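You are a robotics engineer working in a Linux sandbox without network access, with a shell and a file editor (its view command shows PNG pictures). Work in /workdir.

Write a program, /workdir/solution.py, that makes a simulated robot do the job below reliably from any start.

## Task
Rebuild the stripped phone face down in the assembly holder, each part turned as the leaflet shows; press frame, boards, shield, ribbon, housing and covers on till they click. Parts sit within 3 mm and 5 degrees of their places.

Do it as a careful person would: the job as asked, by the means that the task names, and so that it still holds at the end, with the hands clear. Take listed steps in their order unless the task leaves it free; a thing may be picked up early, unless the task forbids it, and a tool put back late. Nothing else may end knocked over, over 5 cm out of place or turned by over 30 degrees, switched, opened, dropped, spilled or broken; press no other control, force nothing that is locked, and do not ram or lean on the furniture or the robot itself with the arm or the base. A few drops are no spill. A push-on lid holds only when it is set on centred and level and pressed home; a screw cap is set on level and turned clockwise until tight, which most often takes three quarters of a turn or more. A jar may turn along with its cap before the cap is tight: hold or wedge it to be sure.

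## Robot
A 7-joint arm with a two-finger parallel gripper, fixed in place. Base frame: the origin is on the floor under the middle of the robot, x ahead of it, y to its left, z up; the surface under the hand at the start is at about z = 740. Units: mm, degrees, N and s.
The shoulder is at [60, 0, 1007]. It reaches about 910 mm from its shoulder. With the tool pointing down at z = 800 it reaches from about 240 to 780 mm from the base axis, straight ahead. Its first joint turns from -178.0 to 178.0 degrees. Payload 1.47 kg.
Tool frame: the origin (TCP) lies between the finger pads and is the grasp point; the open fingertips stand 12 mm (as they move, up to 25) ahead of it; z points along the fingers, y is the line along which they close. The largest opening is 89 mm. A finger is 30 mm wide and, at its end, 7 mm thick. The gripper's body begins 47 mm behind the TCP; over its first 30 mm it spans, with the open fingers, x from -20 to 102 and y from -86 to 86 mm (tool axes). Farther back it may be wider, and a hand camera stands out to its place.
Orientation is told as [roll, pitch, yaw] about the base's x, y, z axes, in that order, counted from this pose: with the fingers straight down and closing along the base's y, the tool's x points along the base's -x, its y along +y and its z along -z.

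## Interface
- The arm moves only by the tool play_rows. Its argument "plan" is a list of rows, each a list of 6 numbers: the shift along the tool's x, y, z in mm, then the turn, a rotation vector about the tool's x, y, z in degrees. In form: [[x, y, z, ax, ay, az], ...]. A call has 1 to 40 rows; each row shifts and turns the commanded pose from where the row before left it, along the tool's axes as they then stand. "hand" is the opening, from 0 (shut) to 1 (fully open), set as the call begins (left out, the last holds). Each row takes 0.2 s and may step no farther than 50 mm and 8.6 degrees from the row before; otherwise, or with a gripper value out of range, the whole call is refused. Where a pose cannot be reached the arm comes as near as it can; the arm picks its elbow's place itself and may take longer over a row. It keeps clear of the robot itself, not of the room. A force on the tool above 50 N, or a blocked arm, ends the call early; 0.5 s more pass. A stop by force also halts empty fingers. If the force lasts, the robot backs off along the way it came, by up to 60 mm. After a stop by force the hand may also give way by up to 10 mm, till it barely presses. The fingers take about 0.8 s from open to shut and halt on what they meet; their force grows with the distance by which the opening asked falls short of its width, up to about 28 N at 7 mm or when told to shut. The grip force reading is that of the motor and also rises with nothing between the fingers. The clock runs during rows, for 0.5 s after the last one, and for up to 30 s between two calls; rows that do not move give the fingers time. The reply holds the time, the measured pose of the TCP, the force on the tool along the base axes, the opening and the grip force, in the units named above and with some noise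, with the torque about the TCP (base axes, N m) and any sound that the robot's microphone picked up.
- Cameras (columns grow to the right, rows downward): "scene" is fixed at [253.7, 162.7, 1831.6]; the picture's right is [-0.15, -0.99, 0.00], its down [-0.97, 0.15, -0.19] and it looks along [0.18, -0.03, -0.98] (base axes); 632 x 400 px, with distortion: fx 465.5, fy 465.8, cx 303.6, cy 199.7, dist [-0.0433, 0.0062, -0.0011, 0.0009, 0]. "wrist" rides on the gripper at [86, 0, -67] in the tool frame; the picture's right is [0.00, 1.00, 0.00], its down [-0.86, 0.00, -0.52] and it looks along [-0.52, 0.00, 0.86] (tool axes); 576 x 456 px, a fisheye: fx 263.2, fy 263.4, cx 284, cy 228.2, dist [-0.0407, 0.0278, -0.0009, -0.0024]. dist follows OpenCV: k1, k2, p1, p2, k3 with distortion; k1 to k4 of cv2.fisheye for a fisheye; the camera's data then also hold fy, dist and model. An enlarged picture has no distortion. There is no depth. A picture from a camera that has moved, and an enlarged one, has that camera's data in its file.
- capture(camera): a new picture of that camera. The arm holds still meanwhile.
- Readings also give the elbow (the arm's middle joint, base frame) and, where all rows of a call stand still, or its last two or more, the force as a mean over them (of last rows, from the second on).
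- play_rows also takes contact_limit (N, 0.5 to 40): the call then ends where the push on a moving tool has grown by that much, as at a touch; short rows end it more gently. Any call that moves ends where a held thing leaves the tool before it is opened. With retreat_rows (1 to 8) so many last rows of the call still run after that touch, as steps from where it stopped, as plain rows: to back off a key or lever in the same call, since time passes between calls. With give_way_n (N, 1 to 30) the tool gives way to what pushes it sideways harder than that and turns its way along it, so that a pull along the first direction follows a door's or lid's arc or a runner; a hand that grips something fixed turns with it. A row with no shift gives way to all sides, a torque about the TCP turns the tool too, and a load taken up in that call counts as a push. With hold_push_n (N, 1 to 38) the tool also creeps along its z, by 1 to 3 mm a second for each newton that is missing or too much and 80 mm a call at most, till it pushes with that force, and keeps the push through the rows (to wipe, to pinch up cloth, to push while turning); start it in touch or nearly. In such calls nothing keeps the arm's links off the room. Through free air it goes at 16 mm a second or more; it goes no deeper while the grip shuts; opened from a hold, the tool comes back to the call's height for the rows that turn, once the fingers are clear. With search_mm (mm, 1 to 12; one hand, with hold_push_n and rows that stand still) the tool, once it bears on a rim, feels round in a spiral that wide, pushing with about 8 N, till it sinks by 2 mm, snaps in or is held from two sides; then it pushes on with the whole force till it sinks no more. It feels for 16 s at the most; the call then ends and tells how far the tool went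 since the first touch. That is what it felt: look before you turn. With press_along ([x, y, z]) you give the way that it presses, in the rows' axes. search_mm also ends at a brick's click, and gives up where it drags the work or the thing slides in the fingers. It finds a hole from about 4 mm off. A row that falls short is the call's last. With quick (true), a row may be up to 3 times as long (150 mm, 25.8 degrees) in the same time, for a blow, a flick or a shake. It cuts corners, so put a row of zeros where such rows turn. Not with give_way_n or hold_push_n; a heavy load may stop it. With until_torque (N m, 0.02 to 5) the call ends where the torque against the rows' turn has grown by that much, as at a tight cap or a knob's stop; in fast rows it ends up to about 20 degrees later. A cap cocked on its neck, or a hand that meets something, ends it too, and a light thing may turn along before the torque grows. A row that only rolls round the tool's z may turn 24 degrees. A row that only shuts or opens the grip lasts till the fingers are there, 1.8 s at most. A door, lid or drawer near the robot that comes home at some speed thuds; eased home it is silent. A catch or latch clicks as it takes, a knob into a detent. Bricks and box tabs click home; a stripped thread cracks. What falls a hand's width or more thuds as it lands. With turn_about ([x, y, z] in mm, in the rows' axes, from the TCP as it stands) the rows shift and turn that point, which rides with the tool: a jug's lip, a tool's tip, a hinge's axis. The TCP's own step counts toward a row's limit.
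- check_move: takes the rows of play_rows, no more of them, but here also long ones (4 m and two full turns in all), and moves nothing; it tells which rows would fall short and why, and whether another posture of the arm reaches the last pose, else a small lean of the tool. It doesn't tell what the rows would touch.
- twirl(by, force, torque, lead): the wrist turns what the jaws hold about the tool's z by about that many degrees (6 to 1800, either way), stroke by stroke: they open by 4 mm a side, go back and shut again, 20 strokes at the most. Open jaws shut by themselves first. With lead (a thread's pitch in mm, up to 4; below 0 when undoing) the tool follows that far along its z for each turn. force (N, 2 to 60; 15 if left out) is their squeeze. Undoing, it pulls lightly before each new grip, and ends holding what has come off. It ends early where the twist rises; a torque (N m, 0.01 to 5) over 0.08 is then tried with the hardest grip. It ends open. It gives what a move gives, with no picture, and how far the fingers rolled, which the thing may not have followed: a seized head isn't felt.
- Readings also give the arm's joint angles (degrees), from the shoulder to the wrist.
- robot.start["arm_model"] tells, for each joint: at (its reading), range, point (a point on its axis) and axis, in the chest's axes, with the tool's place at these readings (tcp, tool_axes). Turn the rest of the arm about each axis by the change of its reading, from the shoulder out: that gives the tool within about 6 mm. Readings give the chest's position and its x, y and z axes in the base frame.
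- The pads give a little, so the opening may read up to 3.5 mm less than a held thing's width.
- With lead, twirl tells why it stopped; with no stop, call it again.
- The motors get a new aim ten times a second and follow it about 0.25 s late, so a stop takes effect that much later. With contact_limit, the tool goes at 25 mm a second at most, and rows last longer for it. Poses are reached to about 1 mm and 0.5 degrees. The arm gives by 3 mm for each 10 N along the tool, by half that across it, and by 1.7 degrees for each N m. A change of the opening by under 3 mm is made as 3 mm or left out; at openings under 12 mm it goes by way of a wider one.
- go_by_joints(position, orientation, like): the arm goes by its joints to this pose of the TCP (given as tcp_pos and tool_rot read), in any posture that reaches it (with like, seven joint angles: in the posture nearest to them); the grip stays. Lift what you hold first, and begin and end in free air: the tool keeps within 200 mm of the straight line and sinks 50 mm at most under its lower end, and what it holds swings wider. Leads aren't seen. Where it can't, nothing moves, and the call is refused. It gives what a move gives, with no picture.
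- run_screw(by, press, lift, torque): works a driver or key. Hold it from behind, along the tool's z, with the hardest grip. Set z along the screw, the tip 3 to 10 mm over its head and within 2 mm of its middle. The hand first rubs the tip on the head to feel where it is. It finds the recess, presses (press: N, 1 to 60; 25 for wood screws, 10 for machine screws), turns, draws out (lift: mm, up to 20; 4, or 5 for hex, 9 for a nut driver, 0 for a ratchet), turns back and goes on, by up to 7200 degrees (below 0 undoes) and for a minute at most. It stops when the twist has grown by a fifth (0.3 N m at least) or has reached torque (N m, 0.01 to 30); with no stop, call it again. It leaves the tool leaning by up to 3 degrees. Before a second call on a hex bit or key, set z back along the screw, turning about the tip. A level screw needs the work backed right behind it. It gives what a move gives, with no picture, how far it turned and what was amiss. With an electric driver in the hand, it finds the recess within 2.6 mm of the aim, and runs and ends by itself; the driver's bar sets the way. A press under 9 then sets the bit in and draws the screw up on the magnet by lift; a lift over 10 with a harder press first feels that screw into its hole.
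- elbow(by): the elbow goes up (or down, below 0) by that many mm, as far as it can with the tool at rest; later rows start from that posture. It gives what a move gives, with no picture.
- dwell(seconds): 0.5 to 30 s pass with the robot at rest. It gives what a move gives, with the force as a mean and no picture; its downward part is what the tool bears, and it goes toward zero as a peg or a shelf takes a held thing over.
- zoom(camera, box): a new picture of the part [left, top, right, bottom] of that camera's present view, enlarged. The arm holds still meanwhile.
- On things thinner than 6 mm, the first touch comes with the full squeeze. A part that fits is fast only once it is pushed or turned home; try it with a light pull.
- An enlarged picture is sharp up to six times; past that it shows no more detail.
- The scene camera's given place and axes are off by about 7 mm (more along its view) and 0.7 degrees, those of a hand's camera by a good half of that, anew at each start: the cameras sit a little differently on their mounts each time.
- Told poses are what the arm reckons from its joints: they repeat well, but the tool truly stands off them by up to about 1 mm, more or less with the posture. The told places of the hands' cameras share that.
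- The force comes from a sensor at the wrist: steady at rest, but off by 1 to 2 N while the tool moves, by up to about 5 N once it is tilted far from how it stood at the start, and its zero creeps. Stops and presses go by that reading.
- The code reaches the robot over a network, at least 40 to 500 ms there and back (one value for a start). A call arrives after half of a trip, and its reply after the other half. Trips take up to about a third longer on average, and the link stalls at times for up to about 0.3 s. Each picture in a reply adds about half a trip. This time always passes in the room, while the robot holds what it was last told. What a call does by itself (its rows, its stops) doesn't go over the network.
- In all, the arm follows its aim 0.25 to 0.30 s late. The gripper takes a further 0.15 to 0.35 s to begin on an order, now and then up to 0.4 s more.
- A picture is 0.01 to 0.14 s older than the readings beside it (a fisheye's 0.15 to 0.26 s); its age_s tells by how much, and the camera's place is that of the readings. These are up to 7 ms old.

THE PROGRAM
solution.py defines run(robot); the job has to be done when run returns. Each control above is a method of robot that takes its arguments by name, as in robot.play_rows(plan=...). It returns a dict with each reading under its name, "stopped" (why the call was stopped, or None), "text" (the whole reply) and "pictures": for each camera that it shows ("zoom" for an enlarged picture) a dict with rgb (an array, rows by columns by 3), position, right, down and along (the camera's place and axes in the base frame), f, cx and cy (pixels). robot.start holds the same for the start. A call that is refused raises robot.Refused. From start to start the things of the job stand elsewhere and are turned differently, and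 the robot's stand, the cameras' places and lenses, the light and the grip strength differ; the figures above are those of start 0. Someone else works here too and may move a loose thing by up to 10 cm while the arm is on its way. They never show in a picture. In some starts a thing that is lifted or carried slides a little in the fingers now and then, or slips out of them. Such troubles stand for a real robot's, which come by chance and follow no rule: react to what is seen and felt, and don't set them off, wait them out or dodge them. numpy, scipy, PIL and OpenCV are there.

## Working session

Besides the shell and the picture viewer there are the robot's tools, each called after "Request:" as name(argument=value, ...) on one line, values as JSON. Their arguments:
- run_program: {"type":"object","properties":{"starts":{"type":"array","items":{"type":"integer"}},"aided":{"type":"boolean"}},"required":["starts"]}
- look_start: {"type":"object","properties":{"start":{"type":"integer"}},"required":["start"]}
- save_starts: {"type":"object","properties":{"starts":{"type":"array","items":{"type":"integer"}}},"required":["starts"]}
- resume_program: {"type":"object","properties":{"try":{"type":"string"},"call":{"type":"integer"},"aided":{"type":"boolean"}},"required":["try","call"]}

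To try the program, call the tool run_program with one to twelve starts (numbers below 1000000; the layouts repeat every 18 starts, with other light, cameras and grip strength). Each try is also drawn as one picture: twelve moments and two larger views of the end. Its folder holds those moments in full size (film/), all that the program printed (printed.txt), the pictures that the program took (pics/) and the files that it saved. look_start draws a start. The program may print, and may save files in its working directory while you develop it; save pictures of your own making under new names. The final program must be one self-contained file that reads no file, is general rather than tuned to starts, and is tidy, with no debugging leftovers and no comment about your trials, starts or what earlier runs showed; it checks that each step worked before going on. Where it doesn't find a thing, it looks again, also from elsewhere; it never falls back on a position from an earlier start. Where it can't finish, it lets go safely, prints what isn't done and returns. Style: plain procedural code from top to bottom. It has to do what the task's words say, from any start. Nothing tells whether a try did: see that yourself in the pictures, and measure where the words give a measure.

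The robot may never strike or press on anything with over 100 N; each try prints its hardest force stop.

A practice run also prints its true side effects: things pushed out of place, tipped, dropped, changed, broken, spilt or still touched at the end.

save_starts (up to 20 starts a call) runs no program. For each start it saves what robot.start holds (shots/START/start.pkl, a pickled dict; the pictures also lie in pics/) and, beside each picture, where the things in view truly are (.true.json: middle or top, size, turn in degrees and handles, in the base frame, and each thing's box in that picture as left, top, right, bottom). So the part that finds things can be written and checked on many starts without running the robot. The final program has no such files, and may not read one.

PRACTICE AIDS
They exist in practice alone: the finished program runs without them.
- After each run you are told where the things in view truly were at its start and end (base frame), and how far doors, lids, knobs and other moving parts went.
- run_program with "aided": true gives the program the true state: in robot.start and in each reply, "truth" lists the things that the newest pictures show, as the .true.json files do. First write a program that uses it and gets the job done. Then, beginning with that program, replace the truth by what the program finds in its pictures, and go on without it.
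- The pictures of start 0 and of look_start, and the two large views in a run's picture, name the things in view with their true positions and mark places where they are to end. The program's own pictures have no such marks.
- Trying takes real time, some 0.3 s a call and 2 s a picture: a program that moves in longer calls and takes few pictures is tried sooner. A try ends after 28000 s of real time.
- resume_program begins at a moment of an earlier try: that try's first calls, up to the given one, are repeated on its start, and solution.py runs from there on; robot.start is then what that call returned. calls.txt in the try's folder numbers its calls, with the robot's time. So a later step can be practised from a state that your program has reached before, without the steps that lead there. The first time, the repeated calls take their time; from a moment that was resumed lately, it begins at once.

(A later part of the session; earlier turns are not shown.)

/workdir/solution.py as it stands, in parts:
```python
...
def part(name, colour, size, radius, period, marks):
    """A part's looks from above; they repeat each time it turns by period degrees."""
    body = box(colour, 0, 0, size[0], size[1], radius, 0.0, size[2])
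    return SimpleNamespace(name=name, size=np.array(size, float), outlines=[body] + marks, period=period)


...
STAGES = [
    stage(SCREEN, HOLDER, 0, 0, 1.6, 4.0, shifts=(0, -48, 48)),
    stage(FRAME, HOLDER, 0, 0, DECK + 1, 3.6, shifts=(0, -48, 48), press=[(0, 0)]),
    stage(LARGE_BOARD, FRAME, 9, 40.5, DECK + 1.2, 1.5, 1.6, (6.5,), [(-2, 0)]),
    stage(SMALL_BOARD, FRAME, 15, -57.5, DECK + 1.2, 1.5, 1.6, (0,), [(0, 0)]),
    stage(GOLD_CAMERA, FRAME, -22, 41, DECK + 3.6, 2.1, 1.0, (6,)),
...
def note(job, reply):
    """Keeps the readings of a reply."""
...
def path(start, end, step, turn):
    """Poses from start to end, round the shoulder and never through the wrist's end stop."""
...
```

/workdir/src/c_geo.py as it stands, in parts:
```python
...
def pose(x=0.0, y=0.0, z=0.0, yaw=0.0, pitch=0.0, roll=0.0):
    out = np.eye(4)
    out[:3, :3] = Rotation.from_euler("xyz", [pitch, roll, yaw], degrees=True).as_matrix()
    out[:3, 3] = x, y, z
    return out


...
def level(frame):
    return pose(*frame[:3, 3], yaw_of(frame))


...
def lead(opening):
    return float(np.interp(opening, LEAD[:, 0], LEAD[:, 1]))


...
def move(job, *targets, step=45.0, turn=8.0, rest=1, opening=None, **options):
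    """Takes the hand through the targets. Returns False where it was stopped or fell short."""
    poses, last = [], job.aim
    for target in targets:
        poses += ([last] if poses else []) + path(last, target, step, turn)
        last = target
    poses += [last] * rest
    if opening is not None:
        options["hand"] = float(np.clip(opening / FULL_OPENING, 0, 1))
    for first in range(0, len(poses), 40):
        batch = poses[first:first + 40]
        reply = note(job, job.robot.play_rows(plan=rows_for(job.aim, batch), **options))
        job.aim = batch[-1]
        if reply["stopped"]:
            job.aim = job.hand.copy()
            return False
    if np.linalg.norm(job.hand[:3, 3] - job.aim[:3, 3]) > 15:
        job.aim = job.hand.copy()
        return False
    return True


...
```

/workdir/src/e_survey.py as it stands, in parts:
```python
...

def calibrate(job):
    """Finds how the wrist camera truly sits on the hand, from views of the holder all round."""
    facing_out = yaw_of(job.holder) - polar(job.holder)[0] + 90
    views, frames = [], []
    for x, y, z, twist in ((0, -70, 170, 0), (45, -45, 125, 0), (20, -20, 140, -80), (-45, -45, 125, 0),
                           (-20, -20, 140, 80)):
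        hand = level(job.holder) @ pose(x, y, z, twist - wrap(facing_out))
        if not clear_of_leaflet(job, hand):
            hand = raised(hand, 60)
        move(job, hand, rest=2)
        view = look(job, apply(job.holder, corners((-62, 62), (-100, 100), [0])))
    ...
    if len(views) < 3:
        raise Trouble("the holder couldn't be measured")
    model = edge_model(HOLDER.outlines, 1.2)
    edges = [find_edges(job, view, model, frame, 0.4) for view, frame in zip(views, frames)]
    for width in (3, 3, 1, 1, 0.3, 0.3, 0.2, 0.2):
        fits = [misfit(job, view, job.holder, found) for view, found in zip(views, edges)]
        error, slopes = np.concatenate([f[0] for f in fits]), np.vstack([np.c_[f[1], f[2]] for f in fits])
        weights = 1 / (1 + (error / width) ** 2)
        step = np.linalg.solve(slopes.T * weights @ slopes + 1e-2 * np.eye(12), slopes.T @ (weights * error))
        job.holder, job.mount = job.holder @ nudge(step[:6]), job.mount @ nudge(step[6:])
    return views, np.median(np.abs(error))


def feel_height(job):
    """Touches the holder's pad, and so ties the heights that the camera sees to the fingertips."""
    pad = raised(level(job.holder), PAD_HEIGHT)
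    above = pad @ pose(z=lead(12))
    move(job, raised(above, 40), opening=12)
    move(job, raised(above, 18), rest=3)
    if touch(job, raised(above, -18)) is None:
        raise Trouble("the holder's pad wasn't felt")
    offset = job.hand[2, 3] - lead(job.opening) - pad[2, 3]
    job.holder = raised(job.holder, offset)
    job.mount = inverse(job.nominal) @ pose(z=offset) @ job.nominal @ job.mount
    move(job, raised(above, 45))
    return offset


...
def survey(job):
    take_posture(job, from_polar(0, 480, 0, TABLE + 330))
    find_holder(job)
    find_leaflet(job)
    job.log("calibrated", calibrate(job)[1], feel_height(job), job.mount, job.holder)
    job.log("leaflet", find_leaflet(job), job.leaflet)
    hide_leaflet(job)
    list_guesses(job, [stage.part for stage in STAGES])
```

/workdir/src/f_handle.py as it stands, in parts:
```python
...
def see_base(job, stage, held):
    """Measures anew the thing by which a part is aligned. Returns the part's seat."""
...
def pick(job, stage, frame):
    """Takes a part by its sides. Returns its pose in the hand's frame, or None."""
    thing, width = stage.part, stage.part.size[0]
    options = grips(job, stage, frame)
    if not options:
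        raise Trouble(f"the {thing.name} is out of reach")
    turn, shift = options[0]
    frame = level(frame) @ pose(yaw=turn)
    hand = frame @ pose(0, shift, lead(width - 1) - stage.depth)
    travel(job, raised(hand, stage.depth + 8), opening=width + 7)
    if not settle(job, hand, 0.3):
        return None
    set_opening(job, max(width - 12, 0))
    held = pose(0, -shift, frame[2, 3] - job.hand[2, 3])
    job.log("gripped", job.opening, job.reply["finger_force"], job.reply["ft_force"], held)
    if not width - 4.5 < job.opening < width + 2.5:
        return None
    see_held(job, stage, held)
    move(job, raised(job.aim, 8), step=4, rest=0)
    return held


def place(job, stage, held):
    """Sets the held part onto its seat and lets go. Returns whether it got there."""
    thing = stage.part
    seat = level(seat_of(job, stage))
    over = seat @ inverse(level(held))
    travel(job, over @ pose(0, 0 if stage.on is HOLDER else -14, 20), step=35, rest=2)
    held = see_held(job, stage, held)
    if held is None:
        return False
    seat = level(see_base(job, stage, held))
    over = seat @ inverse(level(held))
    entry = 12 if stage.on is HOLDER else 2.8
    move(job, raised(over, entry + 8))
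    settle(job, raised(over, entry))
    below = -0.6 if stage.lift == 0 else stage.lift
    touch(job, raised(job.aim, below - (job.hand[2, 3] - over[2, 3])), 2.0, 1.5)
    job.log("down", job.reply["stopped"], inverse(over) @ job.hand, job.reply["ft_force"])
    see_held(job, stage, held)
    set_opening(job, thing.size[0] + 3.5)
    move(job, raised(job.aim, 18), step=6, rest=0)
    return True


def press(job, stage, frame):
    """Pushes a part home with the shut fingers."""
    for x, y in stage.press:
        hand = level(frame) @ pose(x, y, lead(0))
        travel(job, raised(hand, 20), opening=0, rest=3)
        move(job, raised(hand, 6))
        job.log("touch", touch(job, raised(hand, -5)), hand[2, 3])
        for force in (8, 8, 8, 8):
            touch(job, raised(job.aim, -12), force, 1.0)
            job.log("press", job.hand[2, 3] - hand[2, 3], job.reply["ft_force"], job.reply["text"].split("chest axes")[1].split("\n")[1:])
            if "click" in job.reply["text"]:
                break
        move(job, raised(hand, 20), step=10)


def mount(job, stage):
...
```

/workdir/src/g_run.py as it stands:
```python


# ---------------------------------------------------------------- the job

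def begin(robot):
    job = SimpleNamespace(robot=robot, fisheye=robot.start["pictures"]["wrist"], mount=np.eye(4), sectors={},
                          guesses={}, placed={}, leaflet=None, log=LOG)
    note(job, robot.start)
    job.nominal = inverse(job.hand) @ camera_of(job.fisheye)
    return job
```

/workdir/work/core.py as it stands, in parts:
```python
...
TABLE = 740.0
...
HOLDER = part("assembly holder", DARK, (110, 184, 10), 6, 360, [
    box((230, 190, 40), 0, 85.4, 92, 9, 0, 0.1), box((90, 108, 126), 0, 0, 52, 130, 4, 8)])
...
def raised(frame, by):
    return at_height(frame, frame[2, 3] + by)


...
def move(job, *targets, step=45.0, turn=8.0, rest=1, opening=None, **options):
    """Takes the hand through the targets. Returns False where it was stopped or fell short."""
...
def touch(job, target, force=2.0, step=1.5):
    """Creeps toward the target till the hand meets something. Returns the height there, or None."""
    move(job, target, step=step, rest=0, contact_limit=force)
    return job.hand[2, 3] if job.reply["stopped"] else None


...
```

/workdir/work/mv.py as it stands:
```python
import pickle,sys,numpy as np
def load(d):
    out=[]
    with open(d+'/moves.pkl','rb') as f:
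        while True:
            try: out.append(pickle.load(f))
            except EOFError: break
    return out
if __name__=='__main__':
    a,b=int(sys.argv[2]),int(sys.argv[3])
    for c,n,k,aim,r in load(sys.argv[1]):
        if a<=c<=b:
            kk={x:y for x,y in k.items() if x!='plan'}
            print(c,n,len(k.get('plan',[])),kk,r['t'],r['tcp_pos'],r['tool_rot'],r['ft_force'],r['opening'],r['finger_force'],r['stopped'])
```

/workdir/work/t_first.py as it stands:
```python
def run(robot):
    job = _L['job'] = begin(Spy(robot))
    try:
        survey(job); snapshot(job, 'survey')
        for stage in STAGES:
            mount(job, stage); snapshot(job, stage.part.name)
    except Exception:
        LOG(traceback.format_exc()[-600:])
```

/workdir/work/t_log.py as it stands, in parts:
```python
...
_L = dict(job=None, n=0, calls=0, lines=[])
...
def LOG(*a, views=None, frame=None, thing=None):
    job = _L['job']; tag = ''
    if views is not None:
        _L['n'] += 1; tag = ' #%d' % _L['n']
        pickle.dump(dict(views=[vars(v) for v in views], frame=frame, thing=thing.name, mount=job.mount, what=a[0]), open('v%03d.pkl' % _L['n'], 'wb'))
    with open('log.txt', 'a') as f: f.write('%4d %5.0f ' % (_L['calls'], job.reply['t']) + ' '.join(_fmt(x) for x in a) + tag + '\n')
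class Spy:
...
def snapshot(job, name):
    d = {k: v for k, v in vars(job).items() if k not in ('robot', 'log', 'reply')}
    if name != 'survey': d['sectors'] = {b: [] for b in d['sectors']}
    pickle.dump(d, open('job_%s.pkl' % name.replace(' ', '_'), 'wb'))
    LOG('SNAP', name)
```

```bash
cd /workdir && python3 - <<'EOF'
import json,glob
for s in range(18):
    L={}
    for f in glob.glob(f'shots/{s}/pics/*.true.json'):
        for t in json.load(open(f))['things']: L[t['name']]=t
    if s==0: print(list(L.values())[0], list(L))
    print(s,[(t['name'].split()[-2][:5],[round(v) for v in t.get('middle',t.get('middle_mm',[]))]) for t in L.values() if any(k in t['name'] for k in ('selfie','screen','holder','back plate'))])
EOF
cat work/ds.py | head -30
```

```text
{'name': 'copper backed screen', 'centre': [428.0, 358.0, 754.0], 'size': [66.0, 142.0, 2.0], 'yaw': -92.0, 'tilt': 0, 'foot_top_z': [753.0, 755.0], 'box': [193, 198, 226, 260]} ['copper backed screen', 'large camera module', 'gold camera module', 'blue selfie camera', 'red ear speaker', 'round vibration motor', 'black loudspeaker', 'yellow headphone jack', 'white pouch battery', 'pocketed middle frame', 'large teal circuit board', 'small teal port board', 'silver shield can', 'orange ribbon link', 'black inner housing', 'steel blue back plate']
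0 [('backe', []), ('selfi', []), ('back', [])]
1 [('backe', []), ('selfi', []), ('back', [])]
2 [('backe', []), ('back', [])]
3 [('backe', []), ('selfi', []), ('back', [])]
4 [('backe', []), ('back', [])]
5 [('backe', []), ('back', [])]
6 [('backe', []), ('selfi', []), ('back', [])]
7 [('backe', []), ('selfi', []), ('back', [])]
8 [('backe', []), ('back', [])]
9 [('backe', []), ('back', [])]
10 [('backe', []), ('back', [])]
11 [('backe', []), ('back', [])]
12 [('backe', []), ('back', [])]
13 [('backe', []), ('selfi', []), ('back', [])]
14 [('backe', []), ('back', [])]
15 [('backe', []), ('back', [])]
16 [('backe', []), ('back', [])]
17 [('backe', []), ('selfi', []), ('back', [])]
import sys;sys.path.insert(0,'work')
from geo import *
import pickle
from scipy.spatial.transform import Rotation as Rot
np.set_printoptions(precision=3,suppress=True,linewidth=200)
L=pickle.load(open('runs/007_start0/looks.pkl','rb'))
X0=np.array([0.893,8.295,-22.859,-0.258,-0.241,-0.401]);X0[:3]-=14.25*np.array([0,.5189,-.8549])
def fix(p,x=X0):
    R=np.stack([p['right'],p['down'],p['along']],1)
    U,_,V=np.linalg.svd(R);R=U@V
    q=dict(p);q['position']=p['position']+R@x[:3];R=R@Rot.from_rotvec(np.radians(x[3:6])).as_matrix()
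    q['right'],q['down'],q['along']=R.T
    return q
D={k:[fix(p) for p in v] for k,v in L.items()}
def ortho(ps,o,yaw,w,h,s):
    c,sn=np.cos(np.radians(yaw)),np.sin(np.radians(yaw))
    out=None
    for p in ps:
        im,m=warp(p,o,[c,sn,0],[sn,-c,0],w,h,s)
        if 'dist' in p: m=np.minimum(m,.5)
        if out is None: out=np.zeros_like(im);best=np.zeros(m.shape)
        k=m>best;out[k]=im[k];best[k]=m[k]
    return out
def grid(im,w,h,s,step=10):
    im=im.copy()
    for x in np.arange(-100,101,step):
        u=int((x+w/2)*s);v=int((h/2-x)*s)
        if 0<=u<im.shape[1]: cv2.line(im,(u,0),(u,12),(255,0,255),1);cv2.putText(im,str(x),(u+2,22),0,.4,(255,0,255))
        if 0<=v<im.shape[0]: cv2.line(im,(0,v),(12,v),(255,0,255),1);cv2.putText(im,str(x),(14,v+4),0,.4,(255,0,255))
    return im
```

```bash
cd /workdir && python3 - <<'EOF'
p='src/e_survey.py';s=open(p).read()
s=s.replace("""        step = np.linalg.solve(slopes.T * weights @ slopes + 1e-2 * np.eye(12), slopes.T @ (weights * error))
""","""        error, weights = np.r_[error, TABLE + HOLDER.size[2] - job.holder[2, 3]], np.r_[weights, 100]
        slopes = np.vstack([slopes, np.eye(12)[2]])
        step = np.linalg.solve(slopes.T * weights @ slopes + 1e-2 * np.eye(12), slopes.T @ (weights * error))
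""")
s=s.replace("""    move(job, raised(above, 18), rest=3)
    if touch(job, raised(above, -18)) is None:""","""    move(job, raised(above, 8), rest=3)
    if touch(job, raised(above, -30)) is None:""")
s=s.replace("""    return views, np.median(np.abs(error))""","""    job.log("calib", np.median(np.abs(error)), job.mount, job.holder, views=views, frame=job.holder, thing=HOLDER)""")
s=s.replace("""    job.log("calibrated", calibrate(job)[1], feel_height(job), job.mount, job.holder)
""","""    calibrate(job)
    job.log("felt", feel_height(job), job.mount, job.holder)
""")
open(p,'w').write(s)
EOF
work/mk.sh work/t_log.py work/t_first.py; cat work/mk.sh; cat work/dbg.py
```

```text
#!/bin/bash
# usage: mk.sh [tail]   builds work/core.py, and solution.py = core + tail
cd /workdir; cat src/*.py > work/core.py
if [ -n "$1" ]; then cat work/core.py "$@" > solution.py; fi
import sys;sys.path.insert(0,'/workdir/work')
from core import *
import pickle,time,glob,json
np.set_printoptions(precision=2,suppress=True,linewidth=200)
BY={p.name:p for p in [s.part for s in STAGES]+[HOLDER]}
def fmt(T): 
    l=inverse(level(T))@T;r=np.degrees(turn_of(l))
    return '(%.2f %.2f %.2f | %.2f | %.1f %.1f)'%(*T[:3,3],yaw_of(T),r[0],r[1])
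def overlay(job,view,outlines,T,size=576,gam=1.0,crop=True):
    k=2
    im=((view.rgb/255.)**gam*255).astype(np.uint8)
    im=cv2.resize(im,None,fx=k,fy=k,interpolation=cv2.INTER_CUBIC)
    fr=cv2.resize(view.free,None,fx=k,fy=k,interpolation=cv2.INTER_NEAREST)
    cs,_=cv2.findContours(1-fr,cv2.RETR_LIST,cv2.CHAIN_APPROX_SIMPLE);cv2.drawContours(im,cs,-1,(0,0,255),1)
    if T is not None:
        m=edge_model(outlines,np.clip(sum(o.half.sum() for o in outlines) / 80, 0.4, 2))
        m2,ok,px,_,_=find_edges(job,view,m,T,.3)
        uv=(project(job,view,apply(T,m2[:,:3]))+.5)*k-.5
        for p,o in zip(uv,ok): cv2.circle(im,(int(round(p[0])),int(round(p[1]))),2,(0,255,0) if o else (255,0,0),-1)
        if crop and len(uv):
            c=(uv.min(0)+uv.max(0))/2;h=(uv.max(0)-uv.min(0)).max()*.7
            a=np.maximum(c-h,0).astype(int);b=(c+h).astype(int);im=im[a[1]:b[1],a[0]:b[0]]
    s=size/max(im.shape[:2]);im=cv2.resize(im,None,fx=s,fy=s,interpolation=cv2.INTER_AREA)
    o=np.zeros((size,size,3),np.uint8);o[:min(size,im.shape[0]),:min(size,im.shape[1])]=im[:size,:size];return o
def sheet(ims,cols,name='/workdir/work/t.png'):
    ims=list(ims)
    while len(ims)%cols: ims.append(np.zeros_like(ims[0]))
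    cv2.imwrite(name,np.vstack([np.hstack(ims[i:i+cols]) for i in range(0,len(ims),cols)])[...,::-1])
def label(im,t):
    cv2.putText(im,t,(4,14),0,.45,(0,0,0),3);cv2.putText(im,t,(4,14),0,.45,(255,255,0),1);return im
import copy
def fit_outline(job,pairs,o,reaches=(1,.7,.5,.35,.3),side=0,fixz=False):
    """pairs: (view, frame). Fits middle, half, z of one outline."""
    o=copy.deepcopy(o)
    if side==0: o.wall=0
    for w in reaches:
        m=edge_model([o],.4);A=[];b=[]
        if side: m=m[m[:,6]!=0]
        for v,T in pairs:
            e=find_edges(job,v,m,T,w)
            if not e[1].any(): continue
            er,J,_=misfit(job,v,T,e);n=e[0][e[1]][:,3:5];g=(J[:,:2]*n).sum(1)
            rnd=abs(o.half-o.radius).max()<1e-6
            A.append(np.c_[J[:,0],J[:,1],g*(1 if rnd else abs(n[:,0])),g*(0 if rnd else abs(n[:,1])),J[:,2]]);b.append(er)
        A=np.vstack(A);b=np.concatenate(b);x=np.zeros(5)
        pr=np.diag([1e4]*4+[.01]) if side else np.diag([.01]*4+[1e4 if fixz else .01])
        for _ in range(6):
            W=1/(1+((b-A@x)/(.3*w))**2);x=np.linalg.solve(A.T*W@A+pr,A.T@(W*b))
        o.middle+=x[:2]
        if rnd: o.half+=x[2];o.radius+=x[2]
        else: o.half+=x[2:4];o.radius=min(o.radius,o.half.min())
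        if side: o.wall-=x[4]*np.sign(o.wall)
        else: o.z+=x[4]
    return o,'mid %s size %s z %.2f wall %.2f n %d mad %.3f'%(o.middle,2*o.half,o.z,o.wall,len(b),np.median(abs(b-A@x)))
ORDER=[s.part for s in STAGES]
```

Request:
run_program(starts=[0])

```text
start 0: the program ran to its end; ended at 61 s after 35 calls; force stops 0; side effects: none; picture: runs/012_start0/film.png
truly, at the start (base frame, mm): copper backed screen middle [428.0, 358.0, 754.0], turned -92.0 degrees; large camera module middle [623.0, 205.0, 756.0], turned -105.0 degrees; gold camera module middle [611.0, 162.0, 756.0], turned -105.0 degrees; blue selfie camera middle [378.0, 92.0, 743.0], turned 2.0 degrees; red ear speaker middle [571.0, 173.0, 755.0], turned -105.0 degrees; round vibration motor middle [542.0, 227.0, 755.0], turned -105.0 degrees; black loudspeaker middle [502.0, 238.0, 756.0], turned -105.0 degrees; yellow headphone jack middle [530.0, 184.0, 756.0], turned -105.0 degrees; white pouch battery middle [360.0, -98.0, 755.0], turned -71.0 degrees; pocketed middle frame middle [431.0, 458.0, 756.0], turned -92.0 degrees; large teal circuit board middle [487.0, -35.0, 754.0], turned -71.0 degrees; small teal port board middle [440.0, -51.0, 755.0], turned -71.0 degrees; silver shield can middle [490.0, 195.0, 754.0], turned -105.0 degrees; orange ribbon link middle [481.0, -84.0, 753.0], turned -71.0 degrees; black inner housing middle [516.0, -210.0, 752.0], turned -89.0 degrees; steel blue back plate middle [517.0, -310.0, 754.0], turned -89.0 degrees
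truly, at the end (base frame, mm): copper backed screen middle [428.0, 358.0, 754.0], turned -92.0 degrees; large camera module middle [623.0, 205.0, 756.0], turned -105.0 degrees; gold camera module middle [611.0, 162.0, 756.0], turned -105.0 degrees; blue selfie camera middle [378.0, 92.0, 743.0], turned 2.0 degrees; red ear speaker middle [571.0, 173.0, 755.0], turned -105.0 degrees; round vibration motor middle [542.0, 227.0, 755.0], turned -105.0 degrees; black loudspeaker middle [502.0, 238.0, 756.0], turned -105.0 degrees; yellow headphone jack middle [530.0, 184.0, 756.0], turned -105.0 degrees; white pouch battery middle [360.0, -98.0, 755.0], turned -71.0 degrees; pocketed middle frame middle [431.0, 458.0, 756.0], turned -92.0 degrees; large teal circuit board middle [487.0, -35.0, 754.0], turned -71.0 degrees; small teal port board middle [440.0, -51.0, 755.0], turned -71.0 degrees; silver shield can middle [490.0, 195.0, 754.0], turned -105.0 degrees; orange ribbon link middle [481.0, -84.0, 753.0], turned -71.0 degrees; black inner housing middle [516.0, -210.0, 752.0], turned -89.0 degrees; steel blue back plate middle [517.0, -310.0, 754.0], turned -89.0 degrees
```

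```bash
cd /workdir && cat runs/012_start0/log.txt; python3 work/mv.py runs/012_start0 31 40
```

```text
  31    50 calib 0.09 (-0.28 0.94 -10.86 | -0.33 | -0.2 0.0) (496.95 76.42 750.00 | -89.99 | 0.1 0.0) #1
  35    61 felt 0.00 (-0.28 0.94 -10.86 | -0.33 | -0.2 0.0) (496.95 76.42 750.00 | -89.99 | 0.1 0.0)
  35    61 leaflet 0.95 (701.55 44.01 740.00 | -88.99 | 60.0 -0.0)
  35    61 guesses screen [(0.77, 427.0, 360.0, -93), (0.21, 343.0, -407.0, 91), (0.19, 372.0, -410.0, 99)]
  35    61 guesses frame [(0.65, 431.0, 460.0, -91), (0.27, 518.0, -209.0, -89), (0.25, 724.0, 192.0, -179)]
  35    61 guesses housing [(0.59, 516.0, -207.0, -89), (0.27, 517.0, -309.0, -89), (0.24, 400.0, -207.0, 89)]
  35    61 guesses back plate [(0.91, 517.0, -309.0, -89), (0.41, 519.0, -282.0, -89), (0.38, 431.0, 460.0, -91)]
  35    61 guesses battery [(0.78, 358.0, -97.0, -71), (0.39, 187.0, -238.0, 179), (0.37, 559.0, -570.0, 91)]
  35    61 guesses large board [(0.87, 488.0, -34.0, -71), (0.21, 504.0, -30.0, 108), (0.17, 511.0, -362.0, 179)]
  35    61 guesses ribbon [(0.9, 481.0, -83.0, -70), (0.48, 445.0, -413.0, -168), (0.43, 231.0, -266.0, -91)]
  35    61 guesses lens cover [(0.72, 452.0, 230.0, -107), (0.24, 469.0, 224.0, -110), (0.14, 434.0, 234.0, -102)]
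  35    61 guesses small board [(0.81, 441.0, -50.0, -73), (0.19, 489.0, -28.0, -69), (0.17, 373.0, 446.0, 89)]
  35    61 guesses shield [(0.91, 491.0, 196.0, -105), (0.54, 505.0, -22.0, -71), (0.47, 334.0, -145.0, -71)]
  35    61 guesses large camera [(0.8, 624.0, 205.0, -16), (0.35, 443.0, 232.0, -93), (0.33, 461.0, 227.0, -93)]
  35    61 guesses loudspeaker [(0.79, 502.0, 239.0, -101), (0.19, 420.0, 691.0, -57), (0.13, 461.0, 227.0, -109)]
  35    61 guesses ear speaker [(0.87, 571.0, 175.0, -104), (0.39, 268.0, -267.0, -180), (0.34, 210.0, -267.0, -180)]
  35    61 guesses gold camera [(0.87, 613.0, 163.0, -17), (0.3, 506.0, 227.0, -98), (0.2, 443.0, 232.0, -115)]
  35    61 guesses headphone jack [(0.81, 531.0, 186.0, -102), (0.52, 372.0, 362.0, 3), (0.45, 582.0, 117.0, 3)]
  35    61 guesses vibration motor [(0.89, 543.0, 228.0, -58), (0.27, 346.0, 683.0, -26), (0.26, 482.0, 11.0, -122)]
  35    61 guesses selfie camera [(0.79, 383.0, 98.0, -86), (0.21, 497.0, 1.0, -150), (0.15, 432.0, -49.0, -161)]
  35    61 SNAP survey
  35    61 .part.name)
    ~~~~~^^^^^^^^^^^^
  File "solution.py", line 963, in mount
    frame = locate(job, stage)
  File "solution.py", line 845, in locate
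    frame = sight(job, stage, guess, 22, 25)
  File "solution.py", line 820, in sight
    travel(job, hand, opening=FULL_OPENING, rest=2)
    ~~~~~~^^^^^^^^^^^^^^^^^^^^^^^^^^^^^^^^^^^^^^^^^
  File "solution.py", line 749, in travel
    stops = stops[start[2, 3] == job.aim[2, 3]:] + [target] * int(end[2, 3] != target[2, 3])
            ~~~~~^^^^^^^^^^^^^^^^^^^^^^^^^^^^^^^
TypeError: slice indices must be integers or None or have an __index__ method

32 play_rows 16 {'hand': 0.1348314606741573} 55.5 [497.8, 76.2, 821.5] [0.2, 0.0, 180.0] [0.0, -0.3, 0.2] 11.9 0.0 None
33 play_rows 4 {} 57.2 [496.7, 75.8, 789.8] [0.2, 0.0, -180.0] [0.1, -0.2, 0.2] 11.9 0.1 None
34 play_rows 29 {'contact_limit': 2.0} 59.7 [497.7, 76.0, 783.4] [0.2, 0.0, -180.0] [0.0, -0.5, 0.7] 11.9 0.0 stopped in row 8: the force on the tool changed by as much as was asked; the commanded pose now lies on the row's line, as far along as the tool got
35 play_rows 3 {} 61.2 [496.8, 76.2, 828.7] [0.2, 0.0, -180.0] [-0.2, -0.4, 0.2] 11.9 0.0 None
```

```bash
cd /workdir && python3 - <<'EOF'
p='src/f_handle.py';s=open(p).read()
s=s.replace("stops = stops[start[2, 3] == job.aim[2, 3]:] +","stops = stops[int(start[2, 3] == job.aim[2, 3]):] +")
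open(p,'w').write(s)
EOF
cat > work/resume.py <<'EOF'
"""usage: resume.py RUN NAME  -> writes work/t_state.py with the job state embedded"""
import sys,pickle,base64,zlib
sys.path.insert(0,'/workdir/work')
run,name=sys.argv[1:3]
d=pickle.load(open(f'/workdir/runs/{run}/job_{name}.pkl','rb'))
d['sectors']={b:[] for b in d['sectors']}
import numpy as np
d['fisheye']=dict(d['fisheye']);d['fisheye']['rgb']=np.zeros_like(d['fisheye']['rgb'])
open('/workdir/work/t_state.py','w').write('\nimport base64,zlib\n_STATE=pickle.loads(zlib.decompress(base64.b64decode(%r)))\n'%base64.b64encode(zlib.compress(pickle.dumps(d))).decode()+'''
def restore(robot):
    job = _L['job'] = SimpleNamespace(robot=Spy(robot), log=LOG, **_STATE)
    note(job, robot.start)
    return job
''')
for l in open(f'/workdir/runs/{run}/log.txt'):
    if 'SNAP '+name.replace('_',' ') in l: print(l)
EOF
cat > work/t_go.py <<'EOF'
def run(robot):
    job = restore(robot)
    try:
        for stage in STAGES:
            if stage.part.name not in job.placed:
                mount(job, stage); snapshot(job, stage.part.name)
    except Exception:
        LOG(traceback.format_exc()[-600:])
EOF
python3 work/resume.py 012_start0 survey; work/mk.sh work/t_log.py work/t_state.py work/t_go.py; python3 -c "import solution"; ls -la solution.py
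```

```text
  35    61 SNAP survey

-rw-r--r-- 1 agent agent 53508 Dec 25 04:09 solution.py
```

Request:
resume_program(try="012_start0", call=35)

```text
start 0: the program ran to its end; ended at 175 s after 59 calls; force stops 0; side effects: none; picture: runs/013_start0/film.png
truly, at the start (base frame, mm): copper backed screen middle [428.0, 358.0, 754.0], turned -92.0 degrees; large camera module middle [623.0, 205.0, 756.0], turned -105.0 degrees; gold camera module middle [611.0, 162.0, 756.0], turned -105.0 degrees; blue selfie camera middle [378.0, 92.0, 743.0], turned 2.0 degrees; red ear speaker middle [571.0, 173.0, 755.0], turned -105.0 degrees; round vibration motor middle [542.0, 227.0, 755.0], turned -105.0 degrees; black loudspeaker middle [502.0, 238.0, 756.0], turned -105.0 degrees; yellow headphone jack middle [530.0, 184.0, 756.0], turned -105.0 degrees; white pouch battery middle [360.0, -98.0, 755.0], turned -71.0 degrees; pocketed middle frame middle [431.0, 458.0, 756.0], turned -92.0 degrees; large teal circuit board middle [487.0, -35.0, 754.0], turned -71.0 degrees; small teal port board middle [440.0, -51.0, 755.0], turned -71.0 degrees; silver shield can middle [490.0, 195.0, 754.0], turned -105.0 degrees; orange ribbon link middle [481.0, -84.0, 753.0], turned -71.0 degrees; black inner housing middle [516.0, -210.0, 752.0], turned -89.0 degrees; steel blue back plate middle [517.0, -310.0, 754.0], turned -89.0 degrees
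truly, at the end (base frame, mm): copper backed screen middle [497.0, 75.0, 759.0], turned -90.0 degrees; large camera module middle [623.0, 205.0, 756.0], turned -105.0 degrees; gold camera module middle [611.0, 162.0, 756.0], turned -105.0 degrees; red ear speaker middle [571.0, 173.0, 755.0], turned -105.0 degrees; round vibration motor middle [542.0, 227.0, 755.0], turned -105.0 degrees; black loudspeaker middle [502.0, 238.0, 756.0], turned -105.0 degrees; yellow headphone jack middle [530.0, 184.0, 756.0], turned -105.0 degrees; white pouch battery middle [360.0, -98.0, 755.0], turned -71.0 degrees; pocketed middle frame middle [491.0, 75.0, 769.0], turned -89.0 degrees; large teal circuit board middle [487.0, -35.0, 754.0], turned -71.0 degrees; small teal port board middle [440.0, -51.0, 755.0], turned -71.0 degrees; silver shield can middle [490.0, 195.0, 754.0], turned -105.0 degrees; orange ribbon link middle [481.0, -84.0, 753.0], turned -71.0 degrees; black inner housing middle [516.0, -210.0, 752.0], turned -89.0 degrees; steel blue back plate middle [517.0, -310.0, 754.0], turned -89.0 degrees; twin lens cover middle [451.0, 229.0, 755.0], turned -105.0 degrees
```

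```bash
cd /workdir; cat runs/013_start0/log.txt; python3 work/mv.py runs/013_start0 1 70 | cut -c1-200
```

```text
   2    65 spot screen 0.62 (428.70 360.00 756.00 | -91.60 | 0.0 0.0)
   4    70 spot screen 0.61 (429.32 359.20 756.00 | -91.56 | 0.0 0.0)
   4    70 sight screen 0.87 (427.68 359.31 754.61 | -91.61 | 0.1 0.1) #1
   6    75 settle [-0.72 -0.29 -0.92] 0.09
   7    76 settle [-0.52 -0.19 -1.12] 0.09
   8    78 settle [-0.52 -0.29 -1.02] 0.09
   9    80 settle [-0.42 -0.09 -1.02] 0.09
  10    81 settle [-0.42 -0.19 -0.92] 0.09
  11    83 settle [-0.42 -0.29 -0.82] 0.09
  12    85 gripped 66.10 28.40 [-0.1, -0.1, 0.8] (0.00 0.00 -17.49 | 0.00 | 0.0 0.0)
  13    85 held screen 0.44 0.99 (-1.17 -0.09 -17.44 | -0.26 | 0.2 -0.2) #2
  16    92 held screen 0.42 0.94 (-1.24 -0.01 -17.40 | -0.20 | 0.2 -0.2) #3
  17    92 base assembly holder 0.89 (0.14 -0.16 -0.29 | -0.00 | -0.1 -0.0) #4
  19    96 settle [-2.23 -1.67 -4.79] 0.30
  20    98 settle [-2.33 -1.57 -4.99] 0.30
  21   100 settle [-2.53 -1.67 -4.59] 0.30
  23   103 down stopped in row 5: the force on the tool changed by as much as was asked; the commanded pose now lies on the row's line, as far along as the tool got (-1.46 2.53 14.09 | -0.30 | 0.2 0.3) [0.3, -0.7, 0.2]
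  24   103 held screen 0.41 0.93 (-1.33 -0.03 -17.39 | -0.19 | 0.2 -0.3) #5
  28   113 spot screen 0.56 (496.60 76.27 759.60 | -89.99 | 0.0 0.0)
  30   118 spot screen 0.58 (496.60 75.95 759.60 | -89.99 | 0.0 0.0)
  30   118 sight screen 0.82 (496.50 76.21 759.52 | -89.90 | 0.0 -0.2) #6
  30   118 placed screen (0.21 -0.42 -0.07 | 0.09 | -0.1 -0.2)
  30   118 SNAP screen
  32   123 spot frame 0.38 (430.35 458.63 756.00 | -91.59 | 0.0 0.0)
  34   128 spot frame 0.38 (430.24 459.74 756.00 | -91.64 | 0.0 0.0)
  34   128 sight frame 0.72 (430.53 459.47 757.71 | -91.66 | 0.1 0.3) #7
  36   133 settle [1.53 0.57 0.68] -0.26
  37   135 settle [1.43 0.67 0.68] -0.26
  38   137 settle [1.33 0.47 0.88] -0.26
  39   139 settle [1.33 0.47 0.68] -0.26
  40   140 settle [1.23 0.37 0.78] -0.26
  41   142 settle [1.23 0.67 1.58] -0.26
  42   144 gripped 66.10 28.10 [0.3, -0.2, 0.6] (0.00 0.00 -15.59 | 0.00 | 0.0 0.0)
  43   144 held frame 0.31 0.85 (-1.33 1.10 -15.73 | 0.00 | 0.2 0.3) #8
  46   152 held frame 0.20 0.83 (-1.04 1.10 -16.10 | -0.07 | 0.2 0.4) #9
  47   152 base assembly holder 0.90 (0.30 -0.10 -0.32 | 0.02 | -0.1 -0.0) #10
  49   156 settle [5.12 2.07 0.17] -0.41
  50   158 settle [5.32 2.07 0.27] -0.41
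  52   161 down stopped in row 3: the force on the tool changed by as much as was asked; the commanded pose now lies on the row's line, as far along as the tool got (1.56 -6.02 10.83 | 0.71 | -0.4 -0.1) [0.2, 1.7, 1.4]
  53   161 held frame 0.16 0.72 (-1.16 1.18 -16.15 | 0.17 | -0.8 -0.5) #11
  57   170 spot frame 0.21 (490.11 73.24 763.80 | -86.88 | 0.0 0.0)
  59   174 spot frame 0.15 (490.63 74.98 763.80 | -87.77 | 0.0 0.0)
  59   174 sight frame 0.36 (490.64 75.40 766.30 | -88.07 | -0.6 0.3) #12
  59   174 Traceback (most recent call last):
  File "solution.py", line 1035, in run
    mount(job, stage); snapshot(job, stage.part.name)
    ~~~~~^^^^^^^^^^^^
  File "solution.py", line 970, in mount
    raise Trouble("not seen " + name)
<run_path>.Trouble: not seen frame

1 play_rows 14 {'hand': 1.0} 64.9 [426.8, 359.6, 821.7] [0.1, 0.1, -113.3] [0.2, -0.8, 0.1] 88.9 0.0 None
3 play_rows 16 {'hand': 1.0} 69.8 [428.7, 360.3, 806.6] [-0.2, -0.1, 176.5] [0.1, -0.5, 0.4] 88.9 0.1 None
5 play_rows 6 {'hand': 0.8202247191011236} 72.9 [428.3, 359.3, 784.2] [-0.2, -0.1, 178.3] [-0.1, -0.3, 0.3] 72.8 0.1 None
6 play_rows 4 {} 74.6 [428.4, 359.6, 772.0] [-0.2, -0.1, 178.3] [-0.2, -0.2, 0.2] 72.8 0.1 None
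7 play_rows 4 {} 76.3 [428.2, 359.5, 772.2] [-0.2, -0.1, 178.3] [0.2, -0.5, 0.4] 72.8 0.0 None
8 play_rows 4 {} 78.0 [428.2, 359.6, 772.1] [-0.2, -0.1, 178.3] [0.2, -0.6, 0.7] 72.8 0.1 None
9 play_rows 4 {} 79.7 [428.1, 359.4, 772.1] [-0.2, -0.1, 178.3] [-0.2, -0.5, 0.2] 72.8 0.1 None
10 play_rows 4 {} 81.4 [428.1, 359.5, 772.0] [-0.2, -0.1, 178.3] [0.0, -0.4, 0.3] 72.8 0.2 None
11 play_rows 4 {} 83.0 [428.1, 359.6, 771.9] [-0.2, -0.1, 178.3] [-0.1, -0.2, 0.2] 72.8 0.0 None
12 play_rows 5 {'hand': 0.6067415730337079} 85.3 [428.1, 359.6, 772.1] [-0.2, -0.1, 178.3] [-0.1, -0.1, 0.8] 66.1 28.4 None
14 play_rows 2 {} 87.3 [428.1, 359.3, 780.4] [-0.3, 0.0, 178.3] [0.3, -0.6, 0.0] 66.1 28.2 None
15 play_rows 20 {} 92.2 [499.8, 77.4, 802.2] [-0.3, 0.2, 179.9] [0.3, -0.5, -0.2] 66.1 28.1 None
18 play_rows 2 {} 94.8 [499.7, 76.4, 802.1] [-0.3, 0.2, 179.9] [0.1, -0.5, 0.0] 66.1 27.9 None
19 play_rows 4 {} 96.4 [499.0, 76.7, 793.5] [-0.3, 0.1, 179.9] [0.3, -0.3, 0.0] 66.1 28.2 None
20 play_rows 4 {} 98.2 [499.1, 76.6, 793.7] [-0.3, 0.2, 179.9] [0.1, -0.3, 0.0] 66.1 28.2 None
21 play_rows 4 {} 99.8 [499.3, 76.7, 793.3] [-0.3, 0.2, 179.9] [-0.1, -0.7, 0.1] 66.1 28.0 None
22 play_rows 4 {} 101.5 [499.4, 76.6, 794.0] [-0.3, 0.2, 179.9] [0.1, -0.4, -0.1] 66.1 28.2 None
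23 play_rows 15 {'contact_limit': 2.0} 103.3 [499.3, 76.5, 790.8] [-0.3, 0.2, 179.9] [0.3, -0.7, 0.2] 66.1 27.7 stopped in row 5: the force on the tool changed by as much as was asked; the commanded p
25 play_rows 5 {'hand': 0.7808988764044944} 106.7 [499.3, 76.5, 790.8] [-0.3, 0.2, 179.9] [0.3, -0.9, 0.4] 68.9 0.0 None
26 play_rows 6 {} 108.7 [499.3, 76.6, 808.8] [-0.3, 0.2, 179.9] [0.0, -0.2, 0.2] 69.3 0.1 None
27 play_rows 16 {'hand': 1.0} 112.8 [497.3, 76.5, 824.9] [0.0, -0.2, -109.9] [0.1, -0.6, 0.5] 88.9 0.1 None
29 play_rows 16 {'hand': 1.0} 117.7 [497.1, 75.8, 809.5] [-0.1, -0.1, -179.6] [0.0, -0.4, 0.1] 88.9 0.0 None
31 play_rows 17 {'hand': 1.0} 123.1 [429.2, 459.1, 820.0] [-0.2, -0.4, -110.5] [0.0, -0.4, 0.1] 88.9 0.1 None
33 play_rows 16 {'hand': 1.0} 128.1 [428.8, 458.1, 804.4] [0.2, -0.2, 179.5] [0.3, -0.5, 0.2] 88.9 0.1 None
35 play_rows 6 {'hand': 0.8202247191011236} 131.7 [428.8, 458.6, 784.8] [0.1, -0.2, 178.6] [-0.1, -0.6, 0.1] 72.8 0.1 None
36 play_rows 4 {} 133.4 [429.0, 458.9, 773.9] [0.1, -0.1, 178.6] [0.0, -0.5, 0.1] 72.8 0.1 None
37 play_rows 4 {} 135.1 [429.1, 458.8, 773.9] [0.1, -0.1, 178.6] [0.0, -0.4, 0.3] 72.8 0.0 None
38 play_rows 4 {} 136.8 [429.2, 459.0, 773.7] [0.1, -0.1, 178.6] [0.1, -0.2, 0.6] 72.8 0.0 None
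39 play_rows 4 {} 138.6 [429.2, 459.0, 773.9] [0.1, -0.1, 178.6] [0.3, -0.5, 0.3] 72.8 0.0 None
40 play_rows 4 {} 140.2 [429.3, 459.1, 773.8] [0.1, -0.1, 178.6] [0.3, -0.3, 0.0] 72.8 0.1 None
41 play_rows 4 {} 141.9 [429.3, 458.8, 773.0] [0.1, -0.1, 178.6] [0.2, -0.4, 0.3] 72.8 0.1 None
42 play_rows 5 {'hand': 0.6067415730337079} 144.2 [429.3, 458.8, 773.3] [0.1, -0.1, 178.6] [0.3, -0.2, 0.6] 66.1 28.1 None
44 play_rows 2 {} 146.3 [429.2, 458.3, 781.1] [0.1, -0.2, 178.6] [0.1, -0.5, -0.3] 66.1 27.8 None
45 play_rows 22 {} 151.6 [491.1, 73.2, 795.4] [0.1, -0.1, -179.7] [0.2, -0.7, 0.0] 66.1 28.0 None
48 play_rows 2 {} 154.2 [489.3, 72.1, 795.1] [0.1, -0.2, -179.7] [0.1, -0.6, 0.0] 66.1 27.3 None
49 play_rows 4 {} 155.8 [490.6, 73.0, 791.4] [0.1, -0.4, -179.5] [-0.8, 0.2, 7.0] 66.1 28.0 None
50 play_rows 4 {} 157.5 [490.4, 73.0, 791.3] [0.1, -0.4, -179.5] [-0.2, 0.8, 7.3] 66.1 28.0 None
51 play_rows 4 {} 159.2 [489.9, 73.4, 790.9] [0.1, -0.5, -179.4] [-1.6, 1.5, 8.3] 66.1 28.3 None
52 play_rows 11 {'contact_limit': 2.0} 160.7 [489.7, 73.5, 790.4] [0.1, -0.4, -179.2] [0.2, 1.7, 1.4] 66.1 27.7 stopped in row 3: the force on the tool changed by as much as was asked; the commanded p
54 play_rows 5 {'hand': 0.7808988764044944} 163.6 [489.6, 71.8, 790.8] [0.1, 0.0, -179.6] [-0.1, 0.5, 0.4] 69.3 0.4 None
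55 play_rows 6 {} 165.7 [489.7, 71.9, 808.9] [0.2, 0.0, -179.6] [0.1, -0.5, 0.1] 69.3 0.1 None
56 play_rows 16 {'hand': 1.0} 169.8 [496.8, 74.7, 829.8] [0.4, 0.0, -110.5] [-0.1, -0.4, 0.7] 88.9 0.0 None
58 play_rows 14 {'hand': 1.0} 174.2 [490.5, 71.6, 814.1] [0.1, 0.1, 179.2] [-0.1, -0.8, 0.2] 88.9 0.0 None
```

View /workdir/runs/013_start0/film.png

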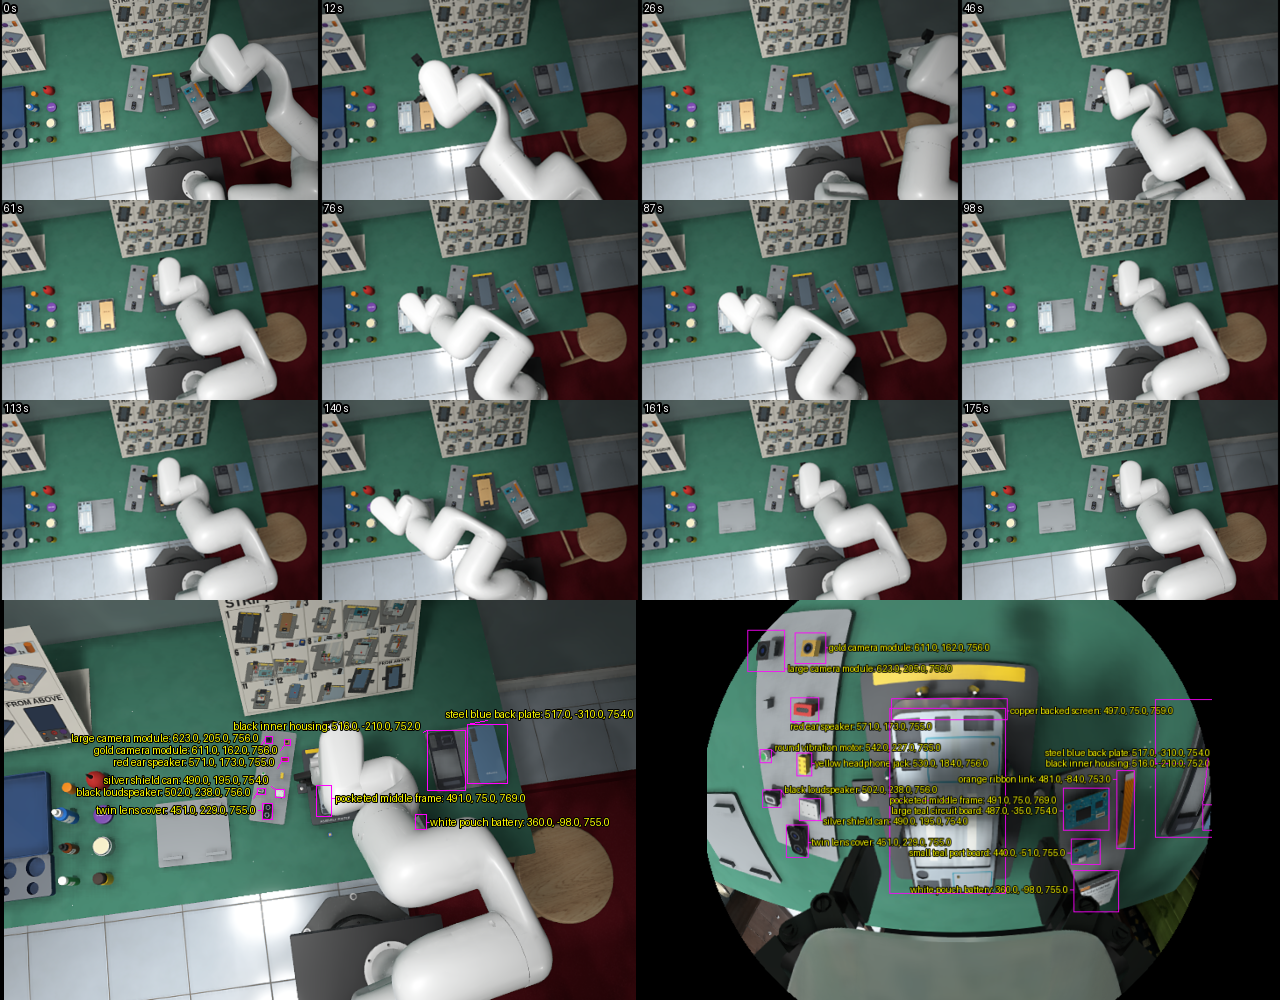

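```bash
cd /workdir && python3 - <<'EOF'
p='src/c_geo.py';s=open(p).read()
s=s.replace("        job.aim = batch[-1]\n","        job.aim = batch[-1].copy()\n")
open(p,'w').write(s)
p='src/f_handle.py';s=open(p).read()
s=s.replace("hand = frame @ pose(0, shift, lead(width - 1) - stage.depth)","hand = frame @ pose(-job.midline, shift, lead(width - 1) - stage.depth)")
s=s.replace("held = pose(0, -shift, frame[2, 3] - job.hand[2, 3])","held = pose(job.midline, -shift, frame[2, 3] - job.hand[2, 3])")
s=s.replace("""    seat = level(see_base(job, stage, held))
""","""    job.midline = held[0, 3]
    seat = level(see_base(job, stage, held))
""")
s=s.replace("hand = level(frame) @ pose(x, y, lead(0))","hand = level(frame) @ pose(x - job.midline, y, lead(0))")
open(p,'w').write(s)
p='src/g_run.py';s=open(p).read()
s=s.replace("leaflet=None,","leaflet=None, midline=0.0,")
open(p,'w').write(s)
p='work/resume.py';s=open(p).read()
s=s.replace("d['fisheye']=dict","d.setdefault('midline',0.0);d['fisheye']=dict")
open(p,'w').write(s)
EOF
python3 work/resume.py 012_start0 survey; work/mk.sh work/t_log.py work/t_state.py work/t_go.py; python3 -c "import solution"
```

```text
  35    61 SNAP survey
```

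Request:
resume_program(try="012_start0", call=35)

```text
start 0: the program ran to its end; ended at 148 s after 44 calls; force stops 0; side effects: ph frame is still touched; picture: runs/014_start0/film.png
truly, at the start (base frame, mm): copper backed screen middle [428.0, 358.0, 754.0], turned -92.0 degrees; large camera module middle [623.0, 205.0, 756.0], turned -105.0 degrees; gold camera module middle [611.0, 162.0, 756.0], turned -105.0 degrees; blue selfie camera middle [378.0, 92.0, 743.0], turned 2.0 degrees; red ear speaker middle [571.0, 173.0, 755.0], turned -105.0 degrees; round vibration motor middle [542.0, 227.0, 755.0], turned -105.0 degrees; black loudspeaker middle [502.0, 238.0, 756.0], turned -105.0 degrees; yellow headphone jack middle [530.0, 184.0, 756.0], turned -105.0 degrees; white pouch battery middle [360.0, -98.0, 755.0], turned -71.0 degrees; pocketed middle frame middle [431.0, 458.0, 756.0], turned -92.0 degrees; large teal circuit board middle [487.0, -35.0, 754.0], turned -71.0 degrees; small teal port board middle [440.0, -51.0, 755.0], turned -71.0 degrees; silver shield can middle [490.0, 195.0, 754.0], turned -105.0 degrees; orange ribbon link middle [481.0, -84.0, 753.0], turned -71.0 degrees; black inner housing middle [516.0, -210.0, 752.0], turned -89.0 degrees; steel blue back plate middle [517.0, -310.0, 754.0], turned -89.0 degrees
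truly, at the end (base frame, mm): copper backed screen middle [497.0, 75.0, 759.0], turned -90.0 degrees; large camera module middle [623.0, 205.0, 756.0], turned -105.0 degrees; gold camera module middle [611.0, 162.0, 756.0], turned -105.0 degrees; red ear speaker middle [571.0, 173.0, 755.0], turned -105.0 degrees; black loudspeaker middle [502.0, 238.0, 756.0], turned -105.0 degrees; white pouch battery middle [360.0, -98.0, 755.0], turned -71.0 degrees; pocketed middle frame middle [432.0, 463.0, 756.0], turned -92.0 degrees; large teal circuit board middle [487.0, -35.0, 754.0], turned -71.0 degrees; small teal port board middle [440.0, -51.0, 755.0], turned -71.0 degrees; silver shield can middle [490.0, 195.0, 754.0], turned -105.0 degrees; orange ribbon link middle [481.0, -84.0, 753.0], turned -71.0 degrees; black inner housing middle [516.0, -210.0, 752.0], turned -89.0 degrees; steel blue back plate middle [517.0, -310.0, 754.0], turned -89.0 degrees; twin lens cover middle [451.0, 229.0, 755.0], turned -105.0 degrees; wide parts rest middle [429.0, 408.0, 746.0], turned -92.0 degrees; silver polish tin middle [422.0, 615.0, 755.0], turned -90.0 degrees
```

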